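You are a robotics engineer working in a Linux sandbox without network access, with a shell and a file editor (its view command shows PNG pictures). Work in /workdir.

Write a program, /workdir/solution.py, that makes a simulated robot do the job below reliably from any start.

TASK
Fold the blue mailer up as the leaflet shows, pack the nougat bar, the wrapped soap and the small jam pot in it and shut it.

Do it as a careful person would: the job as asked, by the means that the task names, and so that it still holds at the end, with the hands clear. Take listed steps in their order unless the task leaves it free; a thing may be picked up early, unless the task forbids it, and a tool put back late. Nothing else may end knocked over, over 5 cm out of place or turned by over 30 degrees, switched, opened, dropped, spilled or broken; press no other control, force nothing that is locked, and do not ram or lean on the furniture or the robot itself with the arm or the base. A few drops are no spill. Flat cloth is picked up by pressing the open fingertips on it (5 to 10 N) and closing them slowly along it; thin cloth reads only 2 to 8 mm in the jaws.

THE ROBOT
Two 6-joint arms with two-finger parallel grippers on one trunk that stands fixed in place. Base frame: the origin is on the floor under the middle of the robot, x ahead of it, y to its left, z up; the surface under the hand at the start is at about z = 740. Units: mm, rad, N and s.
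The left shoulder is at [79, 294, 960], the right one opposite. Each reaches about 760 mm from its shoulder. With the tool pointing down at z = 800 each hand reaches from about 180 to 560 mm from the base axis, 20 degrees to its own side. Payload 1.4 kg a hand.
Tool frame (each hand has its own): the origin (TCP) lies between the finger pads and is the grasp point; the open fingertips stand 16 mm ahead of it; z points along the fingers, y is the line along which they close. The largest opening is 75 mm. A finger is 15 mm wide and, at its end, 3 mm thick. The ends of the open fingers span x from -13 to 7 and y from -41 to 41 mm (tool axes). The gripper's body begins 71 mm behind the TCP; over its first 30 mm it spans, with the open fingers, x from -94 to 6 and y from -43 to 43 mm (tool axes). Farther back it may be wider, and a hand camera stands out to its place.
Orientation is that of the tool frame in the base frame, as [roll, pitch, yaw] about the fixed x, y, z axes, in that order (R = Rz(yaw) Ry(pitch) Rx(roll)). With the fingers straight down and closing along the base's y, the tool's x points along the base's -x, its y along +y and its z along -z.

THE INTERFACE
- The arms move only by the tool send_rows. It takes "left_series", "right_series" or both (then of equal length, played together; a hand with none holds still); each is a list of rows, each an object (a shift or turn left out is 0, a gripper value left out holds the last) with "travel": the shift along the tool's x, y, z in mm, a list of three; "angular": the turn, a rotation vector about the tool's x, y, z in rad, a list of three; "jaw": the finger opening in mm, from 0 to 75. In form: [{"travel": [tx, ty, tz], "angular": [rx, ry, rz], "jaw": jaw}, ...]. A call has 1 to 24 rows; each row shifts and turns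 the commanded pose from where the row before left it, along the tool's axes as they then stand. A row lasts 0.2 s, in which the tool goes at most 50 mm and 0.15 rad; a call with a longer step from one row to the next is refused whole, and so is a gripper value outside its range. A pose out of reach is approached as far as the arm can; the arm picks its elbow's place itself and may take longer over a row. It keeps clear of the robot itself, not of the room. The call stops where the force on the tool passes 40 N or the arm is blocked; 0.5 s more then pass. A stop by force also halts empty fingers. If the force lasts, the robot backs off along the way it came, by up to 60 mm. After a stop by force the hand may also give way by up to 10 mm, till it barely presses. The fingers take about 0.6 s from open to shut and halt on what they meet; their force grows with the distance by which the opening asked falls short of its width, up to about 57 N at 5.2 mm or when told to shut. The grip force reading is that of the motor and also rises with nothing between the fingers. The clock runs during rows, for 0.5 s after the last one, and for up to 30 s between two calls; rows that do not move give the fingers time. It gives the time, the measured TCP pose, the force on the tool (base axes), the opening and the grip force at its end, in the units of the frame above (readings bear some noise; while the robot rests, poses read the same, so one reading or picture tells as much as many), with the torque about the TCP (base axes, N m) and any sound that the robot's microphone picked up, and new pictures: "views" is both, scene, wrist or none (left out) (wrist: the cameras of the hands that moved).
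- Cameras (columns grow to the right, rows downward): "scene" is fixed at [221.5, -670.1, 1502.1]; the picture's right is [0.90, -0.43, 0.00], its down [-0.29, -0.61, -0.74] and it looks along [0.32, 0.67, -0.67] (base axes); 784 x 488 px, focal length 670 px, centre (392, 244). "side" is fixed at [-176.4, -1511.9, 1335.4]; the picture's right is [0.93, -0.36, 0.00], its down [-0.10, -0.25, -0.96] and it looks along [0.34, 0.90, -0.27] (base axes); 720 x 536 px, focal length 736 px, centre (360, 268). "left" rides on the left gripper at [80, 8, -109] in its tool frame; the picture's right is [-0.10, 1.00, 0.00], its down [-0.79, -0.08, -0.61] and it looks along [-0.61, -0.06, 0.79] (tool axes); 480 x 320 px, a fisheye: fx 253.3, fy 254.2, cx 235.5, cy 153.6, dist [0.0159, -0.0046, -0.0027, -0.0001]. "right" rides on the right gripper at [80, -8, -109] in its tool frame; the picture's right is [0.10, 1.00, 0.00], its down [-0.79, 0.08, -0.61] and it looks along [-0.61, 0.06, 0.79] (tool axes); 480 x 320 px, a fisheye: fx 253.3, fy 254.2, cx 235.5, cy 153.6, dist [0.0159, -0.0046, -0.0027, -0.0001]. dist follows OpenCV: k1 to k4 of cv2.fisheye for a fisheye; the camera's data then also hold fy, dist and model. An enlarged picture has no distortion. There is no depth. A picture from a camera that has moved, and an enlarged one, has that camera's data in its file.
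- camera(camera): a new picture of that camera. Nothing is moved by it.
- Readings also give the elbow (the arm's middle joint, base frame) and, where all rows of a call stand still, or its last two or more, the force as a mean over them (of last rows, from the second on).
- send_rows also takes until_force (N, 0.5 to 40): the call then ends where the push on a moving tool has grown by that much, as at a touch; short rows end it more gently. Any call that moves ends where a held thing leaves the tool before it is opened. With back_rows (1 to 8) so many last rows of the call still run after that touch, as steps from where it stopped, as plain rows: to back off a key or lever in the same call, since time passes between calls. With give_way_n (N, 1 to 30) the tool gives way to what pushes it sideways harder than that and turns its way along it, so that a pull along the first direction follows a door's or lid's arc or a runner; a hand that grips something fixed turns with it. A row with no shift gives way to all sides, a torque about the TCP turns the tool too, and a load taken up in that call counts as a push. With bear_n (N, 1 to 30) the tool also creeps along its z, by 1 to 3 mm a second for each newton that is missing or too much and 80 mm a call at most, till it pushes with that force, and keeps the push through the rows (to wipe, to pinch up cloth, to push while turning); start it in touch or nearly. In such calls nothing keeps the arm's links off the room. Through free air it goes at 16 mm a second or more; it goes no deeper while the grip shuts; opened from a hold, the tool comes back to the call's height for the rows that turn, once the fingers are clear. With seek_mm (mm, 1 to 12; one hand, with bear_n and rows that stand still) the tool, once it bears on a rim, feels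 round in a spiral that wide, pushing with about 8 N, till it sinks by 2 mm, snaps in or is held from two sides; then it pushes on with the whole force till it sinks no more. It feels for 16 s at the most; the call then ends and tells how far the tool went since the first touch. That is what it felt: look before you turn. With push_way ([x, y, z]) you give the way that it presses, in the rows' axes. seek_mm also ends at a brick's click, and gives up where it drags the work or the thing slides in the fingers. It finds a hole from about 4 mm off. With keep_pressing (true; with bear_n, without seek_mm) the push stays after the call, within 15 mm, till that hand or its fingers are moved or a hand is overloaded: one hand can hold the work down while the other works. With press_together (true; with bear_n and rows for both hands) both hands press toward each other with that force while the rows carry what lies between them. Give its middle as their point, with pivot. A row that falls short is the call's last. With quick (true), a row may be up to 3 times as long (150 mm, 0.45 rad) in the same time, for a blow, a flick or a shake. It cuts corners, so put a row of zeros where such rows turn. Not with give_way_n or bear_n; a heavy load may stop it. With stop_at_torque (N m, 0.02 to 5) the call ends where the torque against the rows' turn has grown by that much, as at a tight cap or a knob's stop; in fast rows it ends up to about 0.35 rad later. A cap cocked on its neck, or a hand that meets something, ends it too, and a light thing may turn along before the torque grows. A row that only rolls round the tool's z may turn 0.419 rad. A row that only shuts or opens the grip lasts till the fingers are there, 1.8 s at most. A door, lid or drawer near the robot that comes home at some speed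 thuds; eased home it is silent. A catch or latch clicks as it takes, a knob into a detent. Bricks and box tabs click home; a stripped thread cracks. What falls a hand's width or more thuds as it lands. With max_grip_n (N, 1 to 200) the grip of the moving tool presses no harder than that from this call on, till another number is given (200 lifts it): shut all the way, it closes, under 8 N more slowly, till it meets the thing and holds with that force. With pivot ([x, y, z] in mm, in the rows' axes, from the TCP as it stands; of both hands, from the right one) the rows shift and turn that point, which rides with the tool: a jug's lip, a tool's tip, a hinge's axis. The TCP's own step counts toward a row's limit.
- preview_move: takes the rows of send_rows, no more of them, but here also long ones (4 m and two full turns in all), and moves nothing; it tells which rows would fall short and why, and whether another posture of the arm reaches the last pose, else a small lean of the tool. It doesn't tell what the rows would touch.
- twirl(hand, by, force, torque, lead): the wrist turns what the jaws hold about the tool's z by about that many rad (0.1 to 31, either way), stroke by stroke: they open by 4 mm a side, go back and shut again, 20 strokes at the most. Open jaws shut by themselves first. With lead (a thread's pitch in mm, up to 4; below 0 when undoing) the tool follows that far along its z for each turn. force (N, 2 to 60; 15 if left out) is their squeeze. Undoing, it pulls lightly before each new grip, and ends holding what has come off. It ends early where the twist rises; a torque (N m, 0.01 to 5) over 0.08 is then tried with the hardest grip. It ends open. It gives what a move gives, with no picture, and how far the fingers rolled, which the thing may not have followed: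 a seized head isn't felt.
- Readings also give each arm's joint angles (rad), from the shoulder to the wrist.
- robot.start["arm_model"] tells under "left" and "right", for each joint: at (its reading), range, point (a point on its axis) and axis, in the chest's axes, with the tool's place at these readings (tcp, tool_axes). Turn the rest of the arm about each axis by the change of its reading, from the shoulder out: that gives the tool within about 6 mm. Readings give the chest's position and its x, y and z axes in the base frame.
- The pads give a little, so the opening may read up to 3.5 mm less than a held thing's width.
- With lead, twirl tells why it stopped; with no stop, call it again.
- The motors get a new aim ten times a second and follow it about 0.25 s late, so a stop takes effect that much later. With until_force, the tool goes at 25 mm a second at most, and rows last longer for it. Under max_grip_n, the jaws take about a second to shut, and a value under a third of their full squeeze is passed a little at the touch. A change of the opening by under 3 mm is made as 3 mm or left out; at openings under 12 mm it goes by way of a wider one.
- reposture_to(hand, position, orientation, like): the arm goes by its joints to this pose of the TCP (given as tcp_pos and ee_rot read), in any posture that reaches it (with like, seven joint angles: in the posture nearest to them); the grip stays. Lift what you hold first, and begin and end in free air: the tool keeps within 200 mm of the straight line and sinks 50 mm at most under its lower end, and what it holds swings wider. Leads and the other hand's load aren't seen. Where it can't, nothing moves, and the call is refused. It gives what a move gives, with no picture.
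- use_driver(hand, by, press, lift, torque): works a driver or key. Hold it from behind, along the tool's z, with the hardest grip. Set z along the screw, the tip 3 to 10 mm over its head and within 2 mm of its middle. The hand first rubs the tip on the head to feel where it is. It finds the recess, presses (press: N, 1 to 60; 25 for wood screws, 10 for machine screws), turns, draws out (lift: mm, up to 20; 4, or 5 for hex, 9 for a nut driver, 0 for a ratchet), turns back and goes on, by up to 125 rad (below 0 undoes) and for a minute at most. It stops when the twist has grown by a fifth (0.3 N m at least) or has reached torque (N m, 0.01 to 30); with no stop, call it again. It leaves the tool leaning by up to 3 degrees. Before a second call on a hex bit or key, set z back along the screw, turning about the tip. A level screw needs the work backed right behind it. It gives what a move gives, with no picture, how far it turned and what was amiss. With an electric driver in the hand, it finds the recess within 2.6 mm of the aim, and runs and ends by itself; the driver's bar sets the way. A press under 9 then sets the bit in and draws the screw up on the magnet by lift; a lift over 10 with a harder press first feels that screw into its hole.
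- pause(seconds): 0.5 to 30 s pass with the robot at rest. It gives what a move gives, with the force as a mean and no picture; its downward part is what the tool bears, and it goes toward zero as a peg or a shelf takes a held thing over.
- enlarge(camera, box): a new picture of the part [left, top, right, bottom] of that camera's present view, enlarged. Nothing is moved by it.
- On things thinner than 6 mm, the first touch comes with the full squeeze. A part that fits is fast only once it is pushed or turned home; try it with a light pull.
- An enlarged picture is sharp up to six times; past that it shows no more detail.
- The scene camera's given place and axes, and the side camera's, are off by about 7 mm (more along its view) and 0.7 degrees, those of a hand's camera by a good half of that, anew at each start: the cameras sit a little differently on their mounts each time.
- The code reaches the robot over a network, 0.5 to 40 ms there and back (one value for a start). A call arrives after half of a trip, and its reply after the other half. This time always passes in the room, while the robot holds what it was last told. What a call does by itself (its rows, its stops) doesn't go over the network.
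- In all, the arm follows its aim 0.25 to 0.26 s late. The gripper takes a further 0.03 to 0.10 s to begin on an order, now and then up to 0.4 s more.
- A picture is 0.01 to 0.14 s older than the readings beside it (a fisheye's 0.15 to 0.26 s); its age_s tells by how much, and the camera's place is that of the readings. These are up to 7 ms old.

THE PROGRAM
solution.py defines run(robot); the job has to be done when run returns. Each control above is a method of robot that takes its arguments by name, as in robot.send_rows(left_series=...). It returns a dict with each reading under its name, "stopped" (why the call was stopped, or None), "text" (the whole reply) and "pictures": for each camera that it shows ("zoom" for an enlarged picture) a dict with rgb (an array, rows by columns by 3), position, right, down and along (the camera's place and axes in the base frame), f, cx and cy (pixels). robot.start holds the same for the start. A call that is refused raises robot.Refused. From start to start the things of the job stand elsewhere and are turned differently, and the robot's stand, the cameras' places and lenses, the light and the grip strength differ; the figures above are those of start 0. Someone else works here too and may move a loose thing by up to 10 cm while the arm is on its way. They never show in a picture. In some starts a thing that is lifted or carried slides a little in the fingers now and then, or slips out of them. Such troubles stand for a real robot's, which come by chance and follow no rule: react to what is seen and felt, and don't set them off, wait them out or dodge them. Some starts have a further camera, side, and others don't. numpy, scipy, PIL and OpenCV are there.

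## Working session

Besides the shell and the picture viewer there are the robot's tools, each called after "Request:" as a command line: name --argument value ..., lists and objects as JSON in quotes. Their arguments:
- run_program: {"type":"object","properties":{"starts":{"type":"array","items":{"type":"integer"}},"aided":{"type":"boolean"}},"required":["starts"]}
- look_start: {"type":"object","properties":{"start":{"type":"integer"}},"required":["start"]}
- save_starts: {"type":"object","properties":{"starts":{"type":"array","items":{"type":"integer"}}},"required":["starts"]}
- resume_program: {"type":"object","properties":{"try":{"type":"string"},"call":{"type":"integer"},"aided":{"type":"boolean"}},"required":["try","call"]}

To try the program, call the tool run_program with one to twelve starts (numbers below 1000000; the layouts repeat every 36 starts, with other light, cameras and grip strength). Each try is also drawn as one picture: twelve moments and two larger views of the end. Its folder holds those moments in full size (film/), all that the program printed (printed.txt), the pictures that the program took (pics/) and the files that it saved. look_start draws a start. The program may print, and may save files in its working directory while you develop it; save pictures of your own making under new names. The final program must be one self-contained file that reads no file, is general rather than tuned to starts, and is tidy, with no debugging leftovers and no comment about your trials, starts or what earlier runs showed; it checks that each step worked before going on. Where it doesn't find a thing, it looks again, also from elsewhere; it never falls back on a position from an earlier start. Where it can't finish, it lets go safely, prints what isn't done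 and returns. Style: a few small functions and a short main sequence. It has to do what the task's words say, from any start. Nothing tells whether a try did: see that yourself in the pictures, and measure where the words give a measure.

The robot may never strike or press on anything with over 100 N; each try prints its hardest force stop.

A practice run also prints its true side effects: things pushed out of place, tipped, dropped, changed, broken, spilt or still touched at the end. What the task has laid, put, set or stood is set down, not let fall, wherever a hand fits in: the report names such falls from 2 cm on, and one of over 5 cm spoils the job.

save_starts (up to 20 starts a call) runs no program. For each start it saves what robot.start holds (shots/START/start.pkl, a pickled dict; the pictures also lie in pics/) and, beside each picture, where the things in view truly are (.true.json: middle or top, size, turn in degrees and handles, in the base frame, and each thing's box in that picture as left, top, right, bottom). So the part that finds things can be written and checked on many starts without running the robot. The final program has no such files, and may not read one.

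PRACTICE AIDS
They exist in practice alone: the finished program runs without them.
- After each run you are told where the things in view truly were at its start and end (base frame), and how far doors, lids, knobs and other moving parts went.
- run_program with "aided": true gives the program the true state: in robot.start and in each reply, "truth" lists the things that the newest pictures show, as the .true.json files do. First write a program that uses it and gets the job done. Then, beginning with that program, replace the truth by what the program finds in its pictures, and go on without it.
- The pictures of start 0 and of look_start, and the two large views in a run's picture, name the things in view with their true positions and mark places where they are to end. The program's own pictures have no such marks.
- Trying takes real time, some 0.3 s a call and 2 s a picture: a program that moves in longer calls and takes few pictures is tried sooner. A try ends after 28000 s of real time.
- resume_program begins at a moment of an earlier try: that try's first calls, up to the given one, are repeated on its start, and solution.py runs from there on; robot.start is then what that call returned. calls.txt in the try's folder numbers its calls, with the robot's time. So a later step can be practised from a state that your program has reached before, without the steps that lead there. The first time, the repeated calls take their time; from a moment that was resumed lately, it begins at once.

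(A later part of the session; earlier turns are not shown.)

```bash
cd /workdir; cat src/a_geom.py src/c_robot.py
```

```text
"""Folds the blue mailer, packs the nougat bar, the soap and the jam pot in it and shuts it.

Lengths are in mm, angles in degrees (joints in rad) and poses are 4 x 4 matrices. The mailer's frame
has its origin in the middle of the base panel, U toward the lid, V to the left and Z up.
"""
import re
from collections import namedtuple
from contextlib import suppress
from itertools import product

import cv2
import numpy as np
from numpy.linalg import norm
from scipy.spatial.transform import Rotation

LEFT, RIGHT = 'left', 'right'
SIDE = {LEFT: 1, RIGHT: -1}
OTHER = {LEFT: RIGHT, RIGHT: LEFT}
U, V, Z = np.eye(3)
TABLE = 740.
CARD = 2.5


class Stuck(Exception):
    """A step of the job could not be done."""


# ---------------------------------------------------------------- poses

def vec(*values):
    return np.array(values, float)


def sin(angle):
    return np.sin(np.radians(angle))


def cos(angle):
    return np.cos(np.radians(angle))


def heading(way):
    return np.degrees(np.arctan2(way[1], way[0]))


def rot(axis, angle):
    return cv2.Rodrigues(axis * np.radians(angle))[0]


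def rotvec(turn):
    return Rotation.from_matrix(turn[:3, :3]).as_rotvec()


def pose(turn=np.eye(3), place=(0, 0, 0)):
    result = np.eye(4)
    result[:3, :3], result[:3, 3] = turn, place
    return result


def shift(x=0, y=0, z=0):
    return pose(place=(x, y, z))


def inv(frame):
    return pose(frame[:3, :3].T, -frame[:3, :3].T @ frame[:3, 3])


def apply(frame, points):
    return np.asarray(points, float) @ frame[:3, :3].T + frame[:3, 3]


def about(point, axis, angle):
    turn = rot(axis, angle)
    return pose(turn, point - turn @ point)


def twist(frame):
    """A small pose as six numbers: the turn as mm of arc at 200 mm, and the shift."""
    return np.r_[200 * rotvec(frame), frame[:3, 3]]


def untwist(x):
    return pose(cv2.Rodrigues(x[:3] / 200)[0], x[3:6])


def blend(a, b, part):
    step = twist(inv(a) @ b)
    return a @ untwist(step * part)


def steps_between(a, b, step, turn):
    x = twist(inv(a) @ b)
    return max(1, int(np.ceil(max(norm(x[3:]) / step, np.degrees(norm(x[:3]) / 200) / turn))))


def on_table(x, y, yaw):
    return pose(rot(Z, yaw), (x, y, TABLE + CARD / 2))


def least_squares(residual, x, rounds):
    """Gauss-Newton; gives the solution and its information matrix."""
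    for _ in range(rounds):
        r = residual(x)
        jac = np.stack([(residual(x + .01 * d) - r) / .01 for d in np.eye(len(x))], 1)
        x = x - np.linalg.lstsq(jac, r, rcond=None)[0]
    return x, jac.T @ jac


# ---------------------------------------------------------------- the mailer's shape

def mailer_panels():
    """name: (parent, a point of the crease, the crease's axis, outline), all as in the flat blank."""
    panels = {
        'base': (None, None, None, [(-56.5, -93.3), (56.5, -93.3), (56.5, 93.3), (-56.5, 93.3)]),
        'front': ('base', -56.5 * U, V, [(-56.5, -91), (-56.5, 91), (-117.7, 91), (-117.7, 10), (-111, 8),
                                         (-107.5, 0), (-111, -8), (-117.7, -10), (-117.7, -91)]),
        'back': ('base', 56.5 * U, -V, [(56.5, -91), (117.7, -91), (117.7, 91), (56.5, 91)]),
        'lid': ('back', 117.7 * U, -V, [(117.7, -82), (227.5, -82), (227.5, 82), (117.7, 82)]),
        'tuck': ('lid', 227.5 * U, -V, [(227.5, -78), (262, -78), (270, -76), (277, -71), (281, -64), (282.5, -57),
                                        (282.5, 57), (281, 64), (277, 71), (270, 76), (262, 78), (227.5, 78)])}
    ear = [(60.3, 89.9), (115.3, 89.9), (113.5, 118), (100, 143.3), (64, 143.3), (60.3, 139.5)]
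    for hand, s in SIDE.items():
        for name, parent, crease, outline in (
                ('front ear', 'front', 89.9, [(-u, v) for u, v in ear]),
                ('back ear', 'back', 89.9, ear),
                ('outer', 'base', 93.3, [(-56.5, 93.3), (56.5, 93.3), (58, 98), (58, 154.3), (-58, 154.3), (-58, 98)]),
                ('top', hand + ' outer', 154.3, [(-54, 154.3), (54, 154.3), (54, 161.1), (-54, 161.1)]),
                ('inner', hand + ' top', 161.1, [(-54, 161.1), (54, 161.1), (51, 221.3), (-51, 221.3)]),
                ('wing', 'lid', 82, [(121, 82), (221, 82), (202.5, 135), (167, 135), (147, 122.5), (132, 108.5),
                                     (124, 96)])):
            panels[f'{hand} {name}'] = (parent, s * crease * V, s * U, [(u, s * v) for u, v in outline])
    return panels


PANELS = mailer_panels()


def panel_frames(folds):
    """Where each panel of the flat blank gets to when the creases are folded by these angles."""
    frames = {'base': np.eye(4)}
    for name, (parent, point, axis, _) in PANELS.items():
        if parent:
            frames[name] = frames[parent] @ about(point, axis, folds[name]) if name in folds else frames[parent]
    return frames


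def panel(name, **folds):
    return panel_frames(folds)[name]


def inside(outline, points):
    a = np.asarray(outline, float)
    b = np.roll(a, -1, 0)
    x, y = points[:, :1], points[:, 1:2]
    crossing = a[:, 0] + (b[:, 0] - a[:, 0]) * (y - a[:, 1]) / (b[:, 1] - a[:, 1] + 1e-12)
    return (((a[:, 1] > y) != (b[:, 1] > y)) & (x < crossing)).sum(1) % 2 == 1


def edge_points():
    """Points along all outlines: their panel, place, outward way and whether the card is cut there."""
    owner, places, ways = [], [], []
    for index, (*_, outline) in enumerate(PANELS.values()):
        corners = np.c_[outline, np.zeros(len(outline))]
        for a, b in zip(corners, np.roll(corners, -1, 0)):
            count = int(norm(b - a) // 5)
            out = np.cross(b - a, Z) / norm(b - a)
            out = -out if inside(outline, ((a + b) / 2 + .3 * out)[None])[0] else out
            owner += [index] * count
            places += [a + (b - a) * (k + .5) / count for k in range(count)]
            ways += [out] * count
    places, ways = np.array(places), np.array(ways)
    joined = np.any([inside(outline, places + .8 * ways) for *_, outline in PANELS.values()], 0)
    return np.array(owner), places, ways, ~joined


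EDGE_PANEL, EDGE_PLACE, EDGE_OUT, EDGE_CUT = edge_points()


# ---------------------------------------------------------------- the arms

TIP = vec(-1.5, 0, 16)
SAG = np.radians([0, .06, 0, .46, .3, 0])
GIVE = SAG + 1 / vec(200, 280, 240, 20, 14, 10)
FLAW_SPREAD = np.r_[200 * np.radians([.5, .7, .7, 3, 2, 4]), [1] * 3, [6] * 3, [1.4] * 3, [10] * 3]
SIX = [0, 1, 3, 4, 5, 6]
STRAIGHT_ELBOW = .42


class Blocked(Stuck):
    """A move was stopped by force."""


def read_pose(reply, hand):
    return pose(Rotation.from_euler('xyz', reply[hand + '_ee_rot']).as_matrix(), reply[hand + '_tcp_pos'])


def read_joints(reply, hand):
    return np.array(reply[hand + '_joint angles'])[SIX]


def facing(way, camera_side):
    """The tool's axes with the fingers along way and the camera toward camera_side."""
    z = way / norm(way)
    y = np.cross(z, camera_side) / norm(np.cross(z, camera_side))
    return np.stack([np.cross(y, z), y, z], 1)


def leaning(azimuth, lean=0, tilt=0, roll=0):
    """The tool's axes, pointing down and by lean toward azimuth, with the camera behind."""
    return rot(Z, azimuth) @ rot(V, -lean) @ rot(U, tilt) @ rot(Z, roll) @ facing(-Z, -U)


def tool_at(axes, place, point=TIP):
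    """The tool's pose that brings its point to the place."""
    return pose(axes, np.asarray(place, float) - axes @ point)


def fingertip(side, opening):
    return TIP + side * opening / 2 * V


def trunk_room(tool):
    """How far the camera, the gripper's sides and the wrist keep from the trunk, whose lower part juts out."""
    x, _, z = apply(tool, [(80, 0, -109), (0, 43, -85), (0, -43, -85), (0, 43, 0), (0, -43, 0), (0, 0, -240)]).T
    return np.maximum(x - 183, np.minimum(z - 880, x - 125)).min()


class Arm:
    """An arm's kinematics, the flaws of its readings (joints, camera, shoulder) and its present aim."""

    def __init__(self, start, hand):
        model, chest = start['arm_model'][hand], np.array(start['chest position'])
        self.rest, self.limits = np.array(model['at'])[SIX], np.array(model['range'])[SIX]
        self.limits[2, 0] = STRAIGHT_ELBOW
        self.points, self.axes = np.array(model['point'])[SIX] + chest, np.array(model['axis'])[SIX]
        self.axes /= norm(self.axes, axis=1)[:, None]
        self.tool = pose(Rotation.from_matrix(np.array(model['tool_axes']).T).as_matrix(), model['tcp'] + chest)
        self.hand, self.flaws, self.tip_offset = hand, np.zeros(18), np.zeros(3)
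        self.mount = inv(read_pose(start, hand)) @ camera_pose(start['pictures'][hand])
        self.goal, self.sent, self.push = read_pose(start, hand), read_pose(start, hand), np.zeros(3)
        self.adrift = False

    def forward(self, joints):
        """The tool's pose, and a point and the way of each joint's axis."""
        frame, points, axes = np.eye(4), [], []
        for point, axis, angle in zip(self.points, self.axes, np.degrees(joints - self.rest)):
            points.append(apply(frame, point))
            axes.append(frame[:3, :3] @ axis)
            frame = frame @ about(point, axis, angle)
        return frame @ self.tool, np.array(points), np.array(axes)

    def inverse(self, target, joints):
        for _ in range(30):
            tool, points, axes = self.forward(joints)
            error = np.r_[target[:3, 3] - tool[:3, 3], 200 * rotvec(target @ inv(tool))]
            if norm(error) < .05:
                break
            jac = np.vstack([np.cross(axes, tool[:3, 3] - points).T, 200 * axes.T])
            change = np.linalg.solve(jac.T @ jac + 25 * np.eye(6), jac.T @ error)
            joints = np.clip(joints + change * min(1, .5 / (abs(change).max() + 1e-9)), *self.limits.T)
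        return joints, norm(error)

    def sagged(self, joints):
        """The joints' angles with the wrist's bending under the hand's weight."""
        tool, points, axes = self.forward(joints)
        moment = .7 * apply(tool, (-44, 0, -100)) + .35 * points[5] + .45 * points[4] - 1.5 * points
        return joints + SAG * (np.cross(moment, -9.81e-3 * Z) * axes).sum(1)

    def true_camera(self, sagged, carried, flaws):
        wrist = self.forward(sagged + flaws[:6] / 200)[0]
        shoulder = shift(*self.points[0]) @ untwist(flaws[12:]) @ shift(*-self.points[0])
        return shoulder @ wrist @ carried @ untwist(flaws[6:12])

    def true_tool(self, joints, read=None):
        carried = self.mount if read is None else inv(self.forward(joints)[0]) @ read @ self.mount
        return self.true_camera(self.sagged(joints), carried, self.flaws) @ inv(self.mount) @ shift(*self.tip_offset)

    def command(self, goal, push, joints):
        """The pose to ask for so that the tool truly is at the goal and pushes there with that force."""
        asked = goal
        for _ in range(3):
            joints, miss = self.inverse(asked, joints)
            tool, points, axes = self.forward(joints)
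            asked = goal @ inv(self.true_tool(joints)) @ tool
        torques = np.cross(axes, apply(tool, TIP) - points) @ push / 1000
        return self.forward(joints + GIVE * torques)[0] @ inv(tool) @ asked, joints, miss

    def bearing(self, place):
        return heading(place[:2] - self.points[0, :2])

    def ease(self, goals, least_elbow=0):
        """How far these poses keep from the joints' ends and from the trunk; below 0 they are out of reach."""
        joints, worst = vec(-np.radians(self.bearing(goals[0][:3, 3])), 1, 1.2, .5, 1.57, 0), 1
        for goal in goals:
            asked, joints, miss = self.command(goal, np.zeros(3), joints)
            worst = min(worst, trunk_room(asked) / 150, joints[2] - least_elbow,
                        abs(joints[:, None] - self.limits).min() - miss / 50)
        return worst


class Bot:
    """The robot, with what it knows of the mailer: its pose (box) and the angles of its creases (folds)."""

    def __init__(self, robot):
        self.robot, self.reply = robot, robot.start
        self.arms = {hand: Arm(robot.start, hand) for hand in SIDE}
        self.box, self.folds, self.clicks = np.eye(4), {}, 0

    def opening(self, hand):
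        return self.reply[hand + '_grip_width']

    def measured(self, hand):
        return self.arms[hand].true_tool(read_joints(self.reply, hand), read_pose(self.reply, hand))

    def aim(self, hand):
        """The hand's present aim in the mailer's frame."""
        return inv(self.box) @ self.arms[hand].goal

    def move(self, hand, *goals, **how):
        """Like go, with the poses in the mailer's frame."""
        self.go(hand, *[self.box @ goal for goal in goals], **how)

    def go(self, hand, *goals, jaw=None, push=(0, 0, 0), step=40, turn=7, **options):
        """Moves through true poses; jaw is one opening or one for each pose, push a force in the mailer's axes."""
        arm, way = self.arms[hand], []
        goals, push = goals or [arm.goal], self.box[:3, :3] @ push
        jaws = np.broadcast_to(np.array(jaw, float), len(goals))
        for k, goal in enumerate(goals):
            count = max(steps_between(arm.goal, goal, step, turn), 1 + (not way and norm(push - arm.push) > 1))
            for part in np.arange(1, count + 1) / count:
                way.append((blend(arm.goal, goal, part), jaws[k] * part + jaws[max(k - 1, 0)] * (1 - part)))
            arm.goal = goal
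        ticks, joints = [], read_joints(self.reply, hand)
        for k, (goal, opening) in enumerate(way):
            force = arm.push + (push - arm.push) * min(1, (k + 1) / min(len(way), 3))
            asked, joints, _ = arm.command(goal, force, joints)
            ticks.append((asked, opening))
        arm.push = push
        self.send(hand, ticks, options)

    def send(self, hand, ticks, options, again=2):
        """Sends commanded poses with their openings, and goes on after a stop that was not by force."""
        arm, other, played, rows = self.arms[hand], self.arms[OTHER[hand]], [], []
        while ticks and len(rows) < 24:
            target, opening = ticks[0]
            count = steps_between(arm.sent, target, 49, 8.3)
            played.append((blend(arm.sent, target, 1 / count), opening))
            step, arm.sent = inv(arm.sent) @ played[-1][0], played[-1][0]
            rows.append({'travel': step[:3, 3].tolist(), 'angular': rotvec(step).tolist()})
            if not np.isnan(opening):
                rows[-1]['jaw'] = float(np.clip(opening, 0, 75))
            ticks = ticks[count == 1:]
        resting = read_pose(self.reply, other.hand)
        self.reply = self.robot.send_rows(**{hand + '_series': rows}, **options)
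        text, stopped = self.reply['text'], self.reply['stopped']
        self.clicks += sum(line.count('click') for line in text.splitlines() if line.startswith('heard'))
        if stopped or 'out of reach' in text:
            arm.sent, arm.adrift = read_pose(self.reply, hand), True
            ticks = played[int(re.findall(r'row (\d+)', stopped or '')[0]) - 1 if 'row' in str(stopped) else -1:] + ticks
            again -= 1
        if stopped:
            held, other.sent, other.adrift = other.sent, resting, True
            if 'left the tool' not in stopped:
                for each in arm, other:
                    each.goal, each.push = self.measured(each.hand), np.zeros(3)
                raise Blocked(f'the {hand} hand met something')
            self.send(other.hand, [(held, np.nan)], {}, 0)
        if ticks and again >= 0:
            self.send(hand, ticks, options, again)

    def park(self, hand, **how):
        self.go(hand, tool_at(leaning(20 * SIDE[hand], 10), (290, SIDE[hand] * 400, 950)), **how)

    def settle(self, hand):
        """After a stop the commanded pose is known only roughly; in free air this sets it anew."""
        arm = self.arms[hand]
        if arm.adrift and not arm.push.any():
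            with suppress(self.robot.Refused):
                self.reply = self.robot.reposture_to(
                    hand=hand, position=arm.sent[:3, 3].tolist(), like=list(self.reply[hand + '_joint angles']),
                    orientation=Rotation.from_matrix(arm.sent[:3, :3]).as_euler('xyz').tolist())
                arm.adrift = False

    def photograph(self, hand):
        """A picture from the hand's camera, with that camera's true pose."""
        self.settle(hand)
        self.reply = self.robot.pause(seconds=.5)
        arm, joints = self.arms[hand], read_joints(self.reply, hand)
        picture = self.robot.camera(camera=hand)['pictures'][hand]
        carried = inv(arm.forward(joints)[0]) @ camera_pose(picture)
        return picture, arm.true_camera(arm.sagged(joints), carried, arm.flaws)

    def look(self, hand, loose={}, slack=5):
        """Brings the mailer's pose and the loose folds up to date from the hand's camera."""
        picture, camera = self.photograph(hand)
        box, spread = on_table(*self.box[:2, 3], heading(self.box[:, 0])), vec(2, 2, 2 * slack, slack, slack, 1.5)
        starts = [(box, self.folds)] + [(box, {**self.folds, name: self.folds.get(name, 0) + s * loose[name]})
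                                        for name in loose for s in (-1, 1) if loose[name] >= 8]
        starts.append((follow_mailer(picture, camera, box, self.folds), self.folds))
        count, view, folds, _ = max((fit_mailer(picture, inv(box) @ camera, folds, spread, loose)
                                     for box, folds in starts), key=lambda fit: fit[0])
        if count >= 35:
            self.box, self.folds = camera @ inv(view), folds
        return count >= 35


# ---------------------------------------------------------------- calibration

def measure_blank(bot, hand, sights):
    """Fits the flat blank in the hand's picture and adds that sight to the list."""
    picture, camera = bot.photograph(hand)
    arm, joints = bot.arms[hand], read_joints(bot.reply, hand)
    found = find_blank([(picture, camera)], heading(bot.box[:, 0]) + np.arange(-24, 25, 2))
    count, view, _, information = max((fit_mailer(picture, inv(box) @ camera, {}, np.full(6, 100), {})
                                       for box in (bot.box, found) if box is not None), key=lambda fit: fit[0])
    if count >= 60:
        doubt = .4 * np.linalg.inv(information) + np.diag([.6] * 3 + [.7] * 3) ** 2
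        carried = inv(arm.forward(joints)[0]) @ camera_pose(picture)
        sights.append((hand, arm.sagged(joints), carried, view, np.linalg.cholesky(np.linalg.inv(doubt)).T))


def solve_flaws(bot, sights):
    """Finds the blank's pose and both arms' flaws from all sights; gives each sight's misfit."""
    def unpack(x):
        return on_table(x[0], x[1], x[2] / 3), {LEFT: x[3:21], RIGHT: x[21:]}

    def residual(x):
        box, flaws = unpack(x)
        misfits = [weight @ twist(inv(box @ view) @ bot.arms[hand].true_camera(sagged, carried, flaws[hand]))
                   for hand, sagged, carried, view, weight in sights]
        return np.concatenate([x[3:] / np.tile(FLAW_SPREAD, 2)] + misfits)

    x = np.r_[bot.box[:2, 3], 3 * heading(bot.box[:, 0]), bot.arms[LEFT].flaws, bot.arms[RIGHT].flaws]
    x = least_squares(residual, x, 2)[0]
    bot.box, flaws = unpack(x)
    for hand in SIDE:
        bot.arms[hand].flaws = flaws[hand]
    return norm(residual(x)[36:].reshape(-1, 6), axis=1)


def first_in_reach(arm, goals):
    return next((goal for goal in goals if arm.ease([goal]) > .08), None)


def measure_tips(bot, hand):
    """Brings the fingertips so near the blank that they show against it, and finds their true places."""
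    arm, offsets = bot.arms[hand], []
    ray = TIP - arm.mount[:3, 3]
    for u, v, height in (0, 30, 50), (14, 18, 42), (-14, 6, 46):
        behind = apply(bot.box, (u, v * SIDE[hand], 0))
        turns = [leaning(arm.bearing(behind), lean) for lean in range(0, 45, 5)]
        goal = first_in_reach(arm, [tool_at(axes, behind + axes @ ray * height / (axes[2] @ ray)) for axes in turns])
        if goal is not None:
            bot.go(hand, goal, jaw=75)
            bot.reply = bot.robot.pause(seconds=.5)
            picture = bot.robot.enlarge(camera=hand, box=[145, 90, 335, 170])['pictures']['zoom']
            offsets.append(find_tips(picture, inv(read_pose(bot.reply, hand)) @ camera_pose(picture), bot.opening(hand)))
    offsets = [offset for offset in offsets if offset is not None]
    if offsets:
        arm.tip_offset = np.median(offsets, 0)
    return bool(offsets)


def survey_blank(bot, hand, sights):
    """Looks at the blank in several postures; tells whether the sights agree, but for one at the most."""
    arm, known, spare = bot.arms[hand], len(sights), 1
    middle = apply(bot.box, (20, np.clip(150 * SIDE[hand] - bot.box[1, 3], -60, 60), 0))
    for lean, tilt, roll, height in ((10, 0, 0, 170), (10, 20, 70, 120), (35, 0, 60, 130), (40, -15, -10, 90),
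                                     (30, 10, -70, 130), (0, -20, -70, 110), (0, 0, 0, 80)):
        turns = [leaning(arm.bearing(middle), lean + extra, tilt, roll) for extra in sorted(range(-30, 50, 5), key=abs)]
        goal = first_in_reach(arm, [pose(axes, middle + height * (Z - axes[:, 2] * (1, 1, 0))) for axes in turns])
        if goal is not None:
            bot.go(hand, goal, jaw=75)
            measure_blank(bot, hand, sights)
            while (misfits := solve_flaws(bot, sights)).max(initial=0) > 8:
                if not spare or len(sights) == known:
                    return False
                del sights[known + misfits[known:].argmax()]
                spare -= 1
    return sum(sight[0] == hand for sight in sights) >= 5 and measure_tips(bot, hand)


def calibrate(bot):
    """Learns where the hands truly are, with the flat blank as the target; starts anew if that was moved."""
    views = [(picture, camera_pose(picture)) for picture in bot.robot.start['pictures'].values()]
    for _ in range(3):
        found, sights = find_blank(views, range(-90, 91, 3)), []
        if found is not None:
            bot.box = found
            for hand in SIDE:
                measure_blank(bot, hand, sights)
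            solve_flaws(bot, sights)
            bot.park(LEFT)
            if survey_blank(bot, RIGHT, sights):
                bot.park(RIGHT)
                if survey_blank(bot, LEFT, sights):
                    bot.park(LEFT)
                    return
        for hand in SIDE:
            bot.arms[hand].flaws = np.zeros(18)
            bot.go(hand, tool_at(leaning(-20 * SIDE[hand]), (320, SIDE[hand] * 170, 950)))
        views = [bot.photograph(hand) for hand in SIDE]
    raise Stuck('the flat mailer was not found')
```

```bash
cd /workdir; cat src/d_fold.py
```

```text
# ---------------------------------------------------------------- front and back walls

PINCH_V = -25
FORK_LEAN = 14
FINGER = np.array([(x, s * y, z) for z, y, xs in ((16, 3, (5, -8)), (5, 4.5, (6, -17)), (-5, 6, (6.5, -25)),
                                                  (-15, 7.5, (7, -34)), (-25, 9, (8, -45)), (-37, 13, (9, -60)))
                   for x in xs for s in (1, -1)], float)


def up(height):
    return shift(z=height)


def sweep(start, end, step):
    return np.linspace(start, end, int(abs(end - start) / step) + 2)[1:]


def shut(bot, hand, **how):
    """Closes the fingers where they are and gives the opening."""
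    grip = bot.aim(hand)
    bot.move(hand, up(1) @ grip, up(.5) @ grip, grip, jaw=0, **how)
    return bot.opening(hand)


def pry_pose(tilt, opening=72, back=0):
    """One fingertip on the base just inside the front crease, the other beyond the front wall's edge."""
    return tool_at(rot(V, tilt) @ facing(-Z, -V), (-47 - back, PINCH_V, CARD / 2), fingertip(-1, opening))


def fork(rest, angle, extra=0):
    """One finger under the edge of the front wall, which rested at rest and is now at angle; gives the opening too."""
    def edge(angle):
        return apply(panel('front', front=angle), (-117.7, PINCH_V, -CARD / 2))

    depth = (edge(rest)[2] - .75) / cos(FORK_LEAN)
    width = depth * cos(FORK_LEAN + angle) / sin(FORK_LEAN + angle) + CARD + extra
    return tool_at(rot(V, -FORK_LEAN) @ facing(-Z, -V), edge(angle), fingertip(1, width) - depth * Z), width, depth


def handier_place(bot, least_x):
    """A pose near the blank's own where its front wall is easier to reach, away from the goods and the leaflet."""
    def ease(box):
        return bot.arms[RIGHT].ease([box @ goal for goal in goals], least_elbow=.95)

    goals = pry_pose(-14), pry_pose(34)
    old, best = apply(bot.box, EDGE_PLACE), (ease(bot.box), None)
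    changes = [(x, y, turn) for x in range(-60, 41, 20) for y in range(0, -181, -30) for turn in range(0, -41, -10)]
    if best[0] > .03:
        return None
    for x, y, turn in sorted(changes, key=lambda change: norm(vec(*change) * (1, .7, 4))):
        moved = shift(x, y) @ bot.box @ pose(rot(Z, turn))
        new = apply(moved, EDGE_PLACE)
        left_edge = np.where(abs(new[:, :1] - old[:, 0]) < 25, old[:, 1], -70).max(1)
        if (best[0] < .13 and new[:, 0].max() < max(old[:, 0].max() + 21, 600) and moved[0, 3] > least_x
                and (new[:, 1] < left_edge + 3).all()):
            best = max(best, (ease(moved), moved), key=lambda pair: pair[0])
    return best[1]


def slide_blank(bot, place):
    """Slides the blank there under both fingertips; pressed on a side flap, it turns with them."""
    arm, change = bot.arms[RIGHT], place @ inv(bot.box)
    spots = [apply(bot.box, (0, v, CARD / 2)) for v in (-190, -125, -40, 30)]
    start = max((tool_at(leaning(arm.bearing(spot), lean), spot) for spot in spots for lean in (5, 20)),
                key=lambda start: min(.15, arm.ease([start, change @ start])))
    way = (inv(place) @ (change @ start - start))[:3, 3]
    bot.go(RIGHT, up(60) @ start, up(5) @ start, jaw=56)
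    bot.go(RIGHT, start, step=2, push=-9 * Z)
    bot.box = place
    bot.go(RIGHT, change @ start, step=8, turn=3, push=4.5 * way / norm(way) - 9 * Z)
    bot.go(RIGHT, up(50) @ change @ start, step=12)


def refind_blank(bot):
    """Looks for the blank from high above its last known place."""
    arm, above = bot.arms[RIGHT], bot.box[:3, 3] + 160 * Z
    bot.go(RIGHT, max((tool_at(leaning(arm.bearing(above), lean), above) for lean in (10, 25, 40)),
                      key=lambda goal: min(.15, arm.ease([goal]))), jaw=72)
    found = find_blank([bot.photograph(RIGHT)], heading(bot.box[:, 0]) + np.arange(-48, 49, 3))
    bot.box = bot.box if found is None else found
    bot.look(RIGHT, {'front': 8})


def hover_at_front(bot, least_x):
    """Comes over the front wall and looks until the blank is found right under the hand and in easy reach."""
    for _ in range(6):
        place, before = handier_place(bot, least_x), bot.box
        if place is not None:
            slide_blank(bot, place)
        else:
            bot.move(RIGHT, up(45) @ pry_pose(-2), jaw=72)
            if bot.look(RIGHT, {'front': 8}) and norm(twist(inv(before) @ bot.box)) < 20:
                return
        refind_blank(bot)
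    raise Stuck('the front wall could not be reached')


def pry_front(bot, press):
    """Holds the base down with one finger while the other catches the front wall's edge and tips it up."""
    bot.move(RIGHT, up(4) @ pry_pose(-2), jaw=72)
    bot.move(RIGHT, pry_pose(-2), step=2, push=-8 * Z)
    bot.move(RIGHT, *[pry_pose(-2)] * 3, push=-press * Z)
    bot.move(RIGHT, *[pry_pose(-2, back=-k) for k in (.2, .4, .6)], jaw=0, max_grip_n=10, push=-press * Z)
    width = bot.opening(RIGHT)
    bot.move(RIGHT, *[pry_pose(tilt, width, 36 - width / 2) for tilt in sweep(0, 32, 4)], push=(2 - press) * Z)
    bot.go(RIGHT, jaw=75, push=(2 - press) * Z, max_grip_n=200)
    bot.folds['front'] = bot.folds.get('front', 0) * .6 + 12


def front_grip(angle, height, v=PINCH_V, skew=0):
    """The fingers on both faces of the front wall, with their tips so high above its crease."""
    return panel('front', front=angle) @ tool_at(rot(Z, skew) @ facing(U, -V), (-56.5 - height, v, 0))


def pinch_front(bot):
    """Gets one finger under the half-raised front wall and lifts it upright between both."""
    def lift(angles, **how):
        bot.move(RIGHT, *[fork(rest, angle)[0] for angle in angles], **how)

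    rest = bot.folds['front']
    start, width, depth = fork(rest, rest, 8)
    bot.move(RIGHT, shift(-7, 0, 30) @ start, shift(-7, 0, 1) @ start, jaw=min(75, width))
    bot.move(RIGHT, fork(rest, rest, 4)[0], step=4)
    lift(np.linspace(rest, rest + 3, 5), jaw=0, max_grip_n=12, push=-5 * Z)
    lift(sweep(rest + 3, rest + 13, 3), push=-5 * Z)
    lift(sweep(rest + 13, 90 - FORK_LEAN, 6), jaw=0, max_grip_n=200, push=-6 * Z)
    bot.move(RIGHT, front_grip(88, 63 - depth), push=-4 * Z)
    bot.folds['front'] = 87
    if 1.5 < bot.opening(RIGHT) < 4.5 and bot.look(RIGHT, {'front': 2}):
        u, v, _ = apply(inv(bot.box @ panel('front', **bot.folds)) @ bot.measured(RIGHT), TIP)
        return -56.5 - u, v
    bot.go(RIGHT, jaw=50)
    bot.folds['front'] = rest


def take_front_wall(bot):
    """Ends with the front wall upright in the right hand; gives the grip's height and place along it."""
    press, least_x = 25, bot.box[0, 3] - 75
    for _ in range(12):
        try:
            hover_at_front(bot, least_x)
            if bot.folds['front'] < 17:
                pry_front(bot, press)
            elif grip := pinch_front(bot):
                return grip
        except Blocked:
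            press = max(19, press - 2)
            bot.go(RIGHT, jaw=75, max_grip_n=200)
            bot.go(RIGHT, up(25) @ bot.arms[RIGHT].goal)
    raise Stuck('the front wall could not be raised')


def crease_walls(bot, grip):
    """Hangs the blank from its front wall; the left hand takes a back ear and overbends both walls."""
    hinge = pose(rot(Z, 20) @ rot(U, 35), (300, -80, 980)) @ shift(56.5)
    bot.move(RIGHT, up(60) @ front_grip(85, *grip), up(220) @ front_grip(62, *grip),
             inv(bot.box) @ hinge @ front_grip(62, *grip), step=25, turn=6)
    hanging = 28
    bot.box = hinge @ about(-56.5 * U, V, 62 - hanging)

    def ear_grip(v=100):
        return tool_at(facing(-V, -U), (88, v, 0))

    bot.move(LEFT, ear_grip(200), jaw=70)
    bot.move(LEFT, ear_grip(), step=25)
    if not 1.3 < shut(bot, LEFT) < 4.5:
        raise Stuck('the back ear was not caught')

    def bent(front, back=0, v=100):
        return about(-56.5 * U, V, hanging - front) @ panel('back', back=back) @ ear_grip(v)

    bot.move(LEFT, *map(bent, sweep(hanging, 148, 7)))
    bot.move(LEFT, *map(bent, sweep(148, 15, 7)))
    bot.move(LEFT, *[bent(15, angle) for angle in sweep(0, 160, 7)])
    bot.robot.pause(seconds=4)
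    bot.move(LEFT, *[bent(15, angle) for angle in sweep(160, 80, 7)], bent(28, 70))
    bot.go(LEFT, jaw=60)
    bot.move(LEFT, bent(28, 70, 190))
    bot.park(LEFT)


def regrasp_front(bot, angle):
    """Takes the leaning front wall near its right end; tells whether it is in the fingers."""
    bot.move(RIGHT, front_grip(angle, 100, -55, 25))
    if not bot.look(RIGHT, {'front': 5, 'back': 8, 'lid': 4}, slack=10):
        return False
    bot.move(RIGHT, *[front_grip(angle, height, -55, 25) for height in (80, 50, 33)], jaw=44, step=20)
    bot.move(RIGHT, *[front_grip(angle + more, 33, -55, 25) for more in (1, 3, 5, 7)], jaw=0)
    if 1.3 < bot.opening(RIGHT) < 4.5:
        return True
    bot.go(RIGHT, jaw=44)
    return False


def lay_down(bot, grip, place):
    """Sets the blank down there and holds it by the upright front wall, clear of the left ears."""
    bot.box = place
    bot.move(RIGHT, up(150) @ front_grip(62, *grip), up(40) @ front_grip(70, *grip), up(2) @ front_grip(88, *grip),
             step=20)
    bot.move(RIGHT, front_grip(75, *grip), front_grip(62, *grip), jaw=36)
    bot.folds = {'front': 58, 'back': 66}
    if not any(regrasp_front(bot, angle) for angle in (62, 60, 66)):
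        raise Stuck('the front wall was not caught again')
    bot.move(RIGHT, front_grip(90, 33, -55, 25), push=-4 * Z)
    bot.box, bot.folds['front'] = place, 90
    bot.move(RIGHT, front_grip(90, 33, -55, 25), step=15, push=-10 * Z)


# ---------------------------------------------------------------- ears

def rod(side, azimuth, pitch):
    """The tool's axes with the shut fingers reaching in from that side, turned by azimuth toward the lid."""
    return facing(vec(sin(azimuth) * cos(pitch), -side * cos(azimuth) * cos(pitch), -sin(pitch)),
                  vec(-cos(azimuth), -side * sin(azimuth), 0))


def front_ear_path(side):
    """The shut fingers sweep the front ear round until it nearly lies on the front wall."""
    axes = facing(vec(.18, -.84 if side > 0 else .36, -1), side * V)
    wall, path = panel('front', front=90), []
    finger = (FINGER - TIP) @ axes.T @ wall[:3, :3]
    finger = finger[finger[:, 0] > -22]
    for angle in (-25, 0, 20, 40, 60, 80, 100, 120, 135, 150, 160, 168, 174):
        normal = vec(0, -side * sin(angle), cos(angle))
        touch = vec(-91.5, side * (89.9 + 38 * cos(angle)), 38 * sin(angle)) - normal * CARD / 2
        path.append(tool_at(axes, apply(wall, touch - finger[(finger @ normal).argmax()] * (0, 1, 1))))
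    return path


def back_ear_path(side, wall):
    way = ((0, -22, 172), (0, -16, 124), (.05, 2, 127), (.2, 20, 122), (.5, 34, 106), (.75, 37, 86), (.9, 29, 64),
           (1, 18, 55), (1, 10, 52), (1, 5, 52))
    return [tool_at(rod(side, 25 + 21 * part, 32 + 8 * part), apply(panel('back', back=wall), (80.5, side * v, off)))
            for part, off, v in way]


def fold_ears(bot, hand):
    """Overbends both ears of the hand's side so that they stay turned in."""
    side = SIDE[hand]
    front, back = front_ear_path(side), back_ear_path(side, bot.folds['back'])
    walls = {'back': 4, 'lid': 3}
    bot.move(hand, shift(0, side * 40, 90) @ front[0], jaw=0)
    bot.look(hand, walls)
    bot.move(hand, shift(0, side * 10, 30) @ front[0], front[0])
    bot.move(hand, *front[1:-3], step=15)
    bot.move(hand, *front[-3:], shift(-2) @ front[-1], push=-4.5 * U)
    bot.move(hand, front[-5], front[-7], shift(0, side * 20, 70) @ front[-7])
    bot.folds[hand + ' front ear'] = 87
    bot.move(hand, shift(-30, side * 40, 90) @ back[0])
    bot.look(hand, {**walls, hand + ' front ear': 5})
    back = back_ear_path(side, bot.folds['back'] - 2 * (side > 0))
    bot.move(hand, *back[:2])
    bot.move(hand, *back[2:], step=15)
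    bot.move(hand, back[-3], shift(-10, side * 10, 70) @ back[-3])
    bot.folds[hand + ' back ear'] = 87


def stroke_back_wall(bot):
    """A stroke along the top of the left back ear pulls the back wall up; it springs back only a little."""
    start, *stroke = [tool_at(rod(1, 20, 12), (u, 73, z)) for u, z in ((38, 63), (30, 61), (20, 57), (12, 53))]
    bot.move(LEFT, shift(0, 10, 43) @ start, up(33) @ start)
    bot.move(LEFT, start, step=12, push=-6 * Z)
    bot.move(LEFT, *stroke, step=6, push=-8 * Z)
    bot.move(LEFT, up(15) @ stroke[-1], up(45) @ stroke[-1], shift(-20, 80, 75) @ stroke[-1])
    bot.folds['back'] = 76


def astride_axes(side, tilt, lean):
    return rot(U, -side * tilt) @ rot(V, -lean) @ facing(-Z, -U)


def at_ears(side, u, v, height):
    return tool_at(astride_axes(side, 0, 38), (u, side * v, height))


def right_walls(bot):
    """Takes the right ears and turns the back and front walls upright, against the hold of the left double wall."""
    def grip(wall, angle):
        way, u = (1, 20) if wall == 'back' else (-1, -11)
        return about(way * 56.5 * U, way * V, 90 - angle) @ at_ears(-1, u, 89.9, 26)

    presses, hover = {wall: [12, 15, 19, 19, 22, 22] for wall in ('back', 'front')}, shift(-45, -15, 60) @ grip('back', 88)
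    while all(presses.values()):
        bot.move(RIGHT, hover, jaw=30)
        bot.look(RIGHT, {'front': 8, 'back': 8, 'lid': 3, 'right back ear': 4}, slack=3)
        wall = min(presses, key=bot.folds.get)
        angle = bot.folds[wall]
        if angle > 85:
            bot.move(RIGHT, shift(0, -75, 10) @ hover)
            return
        bot.move(RIGHT, shift(-15, 0, 45) @ grip(wall, angle), grip(wall, angle), step=20)
        shut(bot, RIGHT)
        bot.go(LEFT, jaw=0, max_grip_n=12)
        bot.move(RIGHT, *[grip(wall, 88)] * 3, turn=2.5, push=-presses[wall].pop(0) * Z)
        bot.go(LEFT, jaw=0, max_grip_n=200)
        bot.folds[wall] = 87
        bot.move(RIGHT, grip(wall, 88), grip(wall, 88), shift(-15, 0, 45) @ grip(wall, 88), jaw=30)
    raise Stuck('the walls would not stay upright')


# ---------------------------------------------------------------- side walls

def astride(side, height, opening=9):
    """One finger on each face of the side wall."""
    return tool_at(astride_axes(side, 0, 30), (-8, side * (94.5 - opening / 2), height))


def caliper(side, fold, low=32):
    """One fingertip backs the upright outer wall, the other holds the inner wall at that fold."""
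    along = np.interp(fold, (90, 150), (45, 51))
    inner = (vec(93.3 - 6.8 * sin(fold / 2), 61 + 6.8 * cos(fold / 2)) + along * vec(-sin(fold), cos(fold))
             + CARD / 2 * vec(cos(fold), sin(fold)))
    span = vec(94.6, low) - inner
    v, z = inner + span / 2
    return tool_at(astride_axes(side, -heading(span), 30), (-8, side * v, z)), norm(span)


def raise_side(bot, hand, lift):
    """The other hand lifts this side of the box and lowers its flap onto the fingers, which push it up and over."""
    side, holder = SIDE[hand], OTHER[hand]
    (over, width), hold = caliper(side, 70), bot.aim(holder)

    def finger(v, z, opening=0):
        return tool_at(over[:3, :3], (-8, side * v, z), fingertip(-side, opening))

    pokes = [(7, 190, 100)] + [(u, v, z) for u, z in ((20, 36), (-8, 24)) for v in (125, 85, 85, 125)]
    bot.move(hand, *[at_ears(side, *poke) for poke in pokes], jaw=0)
    bot.move(hand, finger(255, 135))
    bot.move(holder, lift @ hold, step=15)
    bot.move(hand, finger(260, 55), finger(185, 57))
    bot.move(holder, *[blend(hold, lift @ hold, part) for part in (.7, .45, .25, .12, .05)])
    bot.move(holder, hold, hold, hold, push=-8 * Z)
    bot.folds.update({hand + ' outer': 28, hand + ' top': 5, hand + ' inner': 5})
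    bot.move(hand, finger(152, 88), finger(120, 98, width / 2), finger(95, 106, width), jaw=(0, width / 2, width), step=20)
    bot.move(hand, finger(72, 105, width), finger(56, 94, width), over, step=15)
    rolls, widths = zip(*[caliper(side, fold, np.interp(fold, (90, 150), (32, 13))) for fold in (90, 105, 120, 135, 148)])
    bot.move(hand, *rolls, jaw=widths)
    bot.folds.update({f'{hand} {name}': 90 for name in ('front ear', 'back ear', 'outer', 'top', 'inner')})


def squeeze_side(bot, hand):
    """Squeezes the rolled inner wall flat on the ears, which clamps them."""
    side, widths = SIDE[hand], (38, 32, 25, 18, 11)
    bot.move(hand, *[astride(side, 9 + k, width - 2) for k, width in enumerate(widths)], jaw=widths, max_grip_n=200)
    bot.move(hand, *[astride(side, height) for height in (13.5, 14, 14.5)], jaw=0)
    if not 6.5 < bot.opening(hand) < 11:
        raise Stuck(f'the {hand} wall did not roll over')


def press_tabs(bot, hand):
    """Leans the hand till its palm lies on the double wall and sinks with a light grip till both tabs have clicked."""
    def palm(height, u=36):
        return tool_at(astride_axes(side, 0, 47), (u, side * 90, height))

    def creep(height, **how):
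        if bot.clicks < 2:
            bot.move(hand, *[up(height * k / 4) @ bot.aim(hand) for k in range(1, 5)], **how)

    def sink(step, lowest, most, **how):
        while bot.clicks < 2 and apply(bot.aim(hand), TIP)[2] > lowest and bot.reply[hand + '_contact_force'][2] < most:
            creep(-step, **how)

    side = SIDE[hand]
    if bot.clicks >= 2:
        return
    bot.move(hand, astride(side, 16), astride(side, 20), palm(30, 0), palm(30, 42), palm(26), jaw=13, step=10, turn=4)
    for grip in 9, 12, 6, 9:
        if bot.clicks < 2:
            bot.move(hand, palm(14), jaw=12, step=4, max_grip_n=200)
            sink(2.5, 3, 14)
            creep(2, jaw=0, max_grip_n=grip)
            sink(1.5, -9, 27, jaw=0, max_grip_n=grip)
            bot.move(hand, palm(14), palm(20), palm(26), jaw=14, max_grip_n=200)
    if not bot.clicks:
        raise Stuck(f'the tabs of the {hand} wall did not click')
    bot.move(hand, astride(side, 26), jaw=18, turn=5)


def hold_side(bot, hand):
    side = SIDE[hand]
    bot.move(hand, *[astride(side, height) for height in (80, 78, 55, 39)], jaw=26)
    bot.move(hand, *[astride(side, height) for height in (38, 37.5, 37)], jaw=0)
    if not 6.5 < bot.opening(hand) < 11:
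        raise Stuck(f'the {hand} wall was not caught')


def release_side(bot, hand, away):
    grip = bot.aim(hand)
    bot.move(hand, up(1) @ grip, up(2) @ grip, up(3) @ grip, shift(-10, 0, 70) @ grip, shift(*away) @ grip, jaw=28)


def release_front(bot):
    grip = bot.aim(RIGHT)
    bot.go(RIGHT, jaw=40)
    bot.move(RIGHT, grip @ up(-50), shift(0, -60, 40) @ grip @ up(-50))


def carry(bot, hand, place, height=6):
    """The hand that holds the box takes it there."""
    grip = bot.aim(hand)
    bot.move(hand, up(height) @ grip, inv(bot.box) @ place @ up(height) @ grip, step=25, turn=5)
    bot.box = place
    bot.move(hand, grip, push=-6 * Z)


def fold_tray(bot):
    """Steps 2 to 5 of the leaflet. The left wall clamps the ears until the right one is locked."""
    x = 395 + np.clip(bot.box[0, 3] - 450, 0, 15)
    grip = take_front_wall(bot)
    crease_walls(bot, grip)
    lay_down(bot, grip, on_table(x, -280, -12))
    fold_ears(bot, LEFT)
    bot.move(LEFT, shift(0, 130, 30) @ bot.aim(LEFT))
    carry(bot, RIGHT, on_table(x - 10, -175, -25), 4)
    stroke_back_wall(bot)
    raise_side(bot, LEFT, about(-150 * V, U, 15))
    squeeze_side(bot, LEFT)
    release_front(bot)
    carry(bot, LEFT, on_table(x + 5, -175, -10))
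    fold_ears(bot, RIGHT)
    right_walls(bot)
    left_clicks, bot.clicks = bot.clicks, 0
    raise_side(bot, RIGHT, up(25) @ about(93.3 * V, -U, 14))
    squeeze_side(bot, RIGHT)
    press_tabs(bot, RIGHT)
    shut(bot, RIGHT, push=-8 * Z)
    bot.clicks = left_clicks
    press_tabs(bot, LEFT)
    release_side(bot, LEFT, (-20, 120, 130))
    carry(bot, RIGHT, on_table(x, -185, -40))
    release_side(bot, RIGHT, (10, -40, 150))
    bot.park(RIGHT)
```

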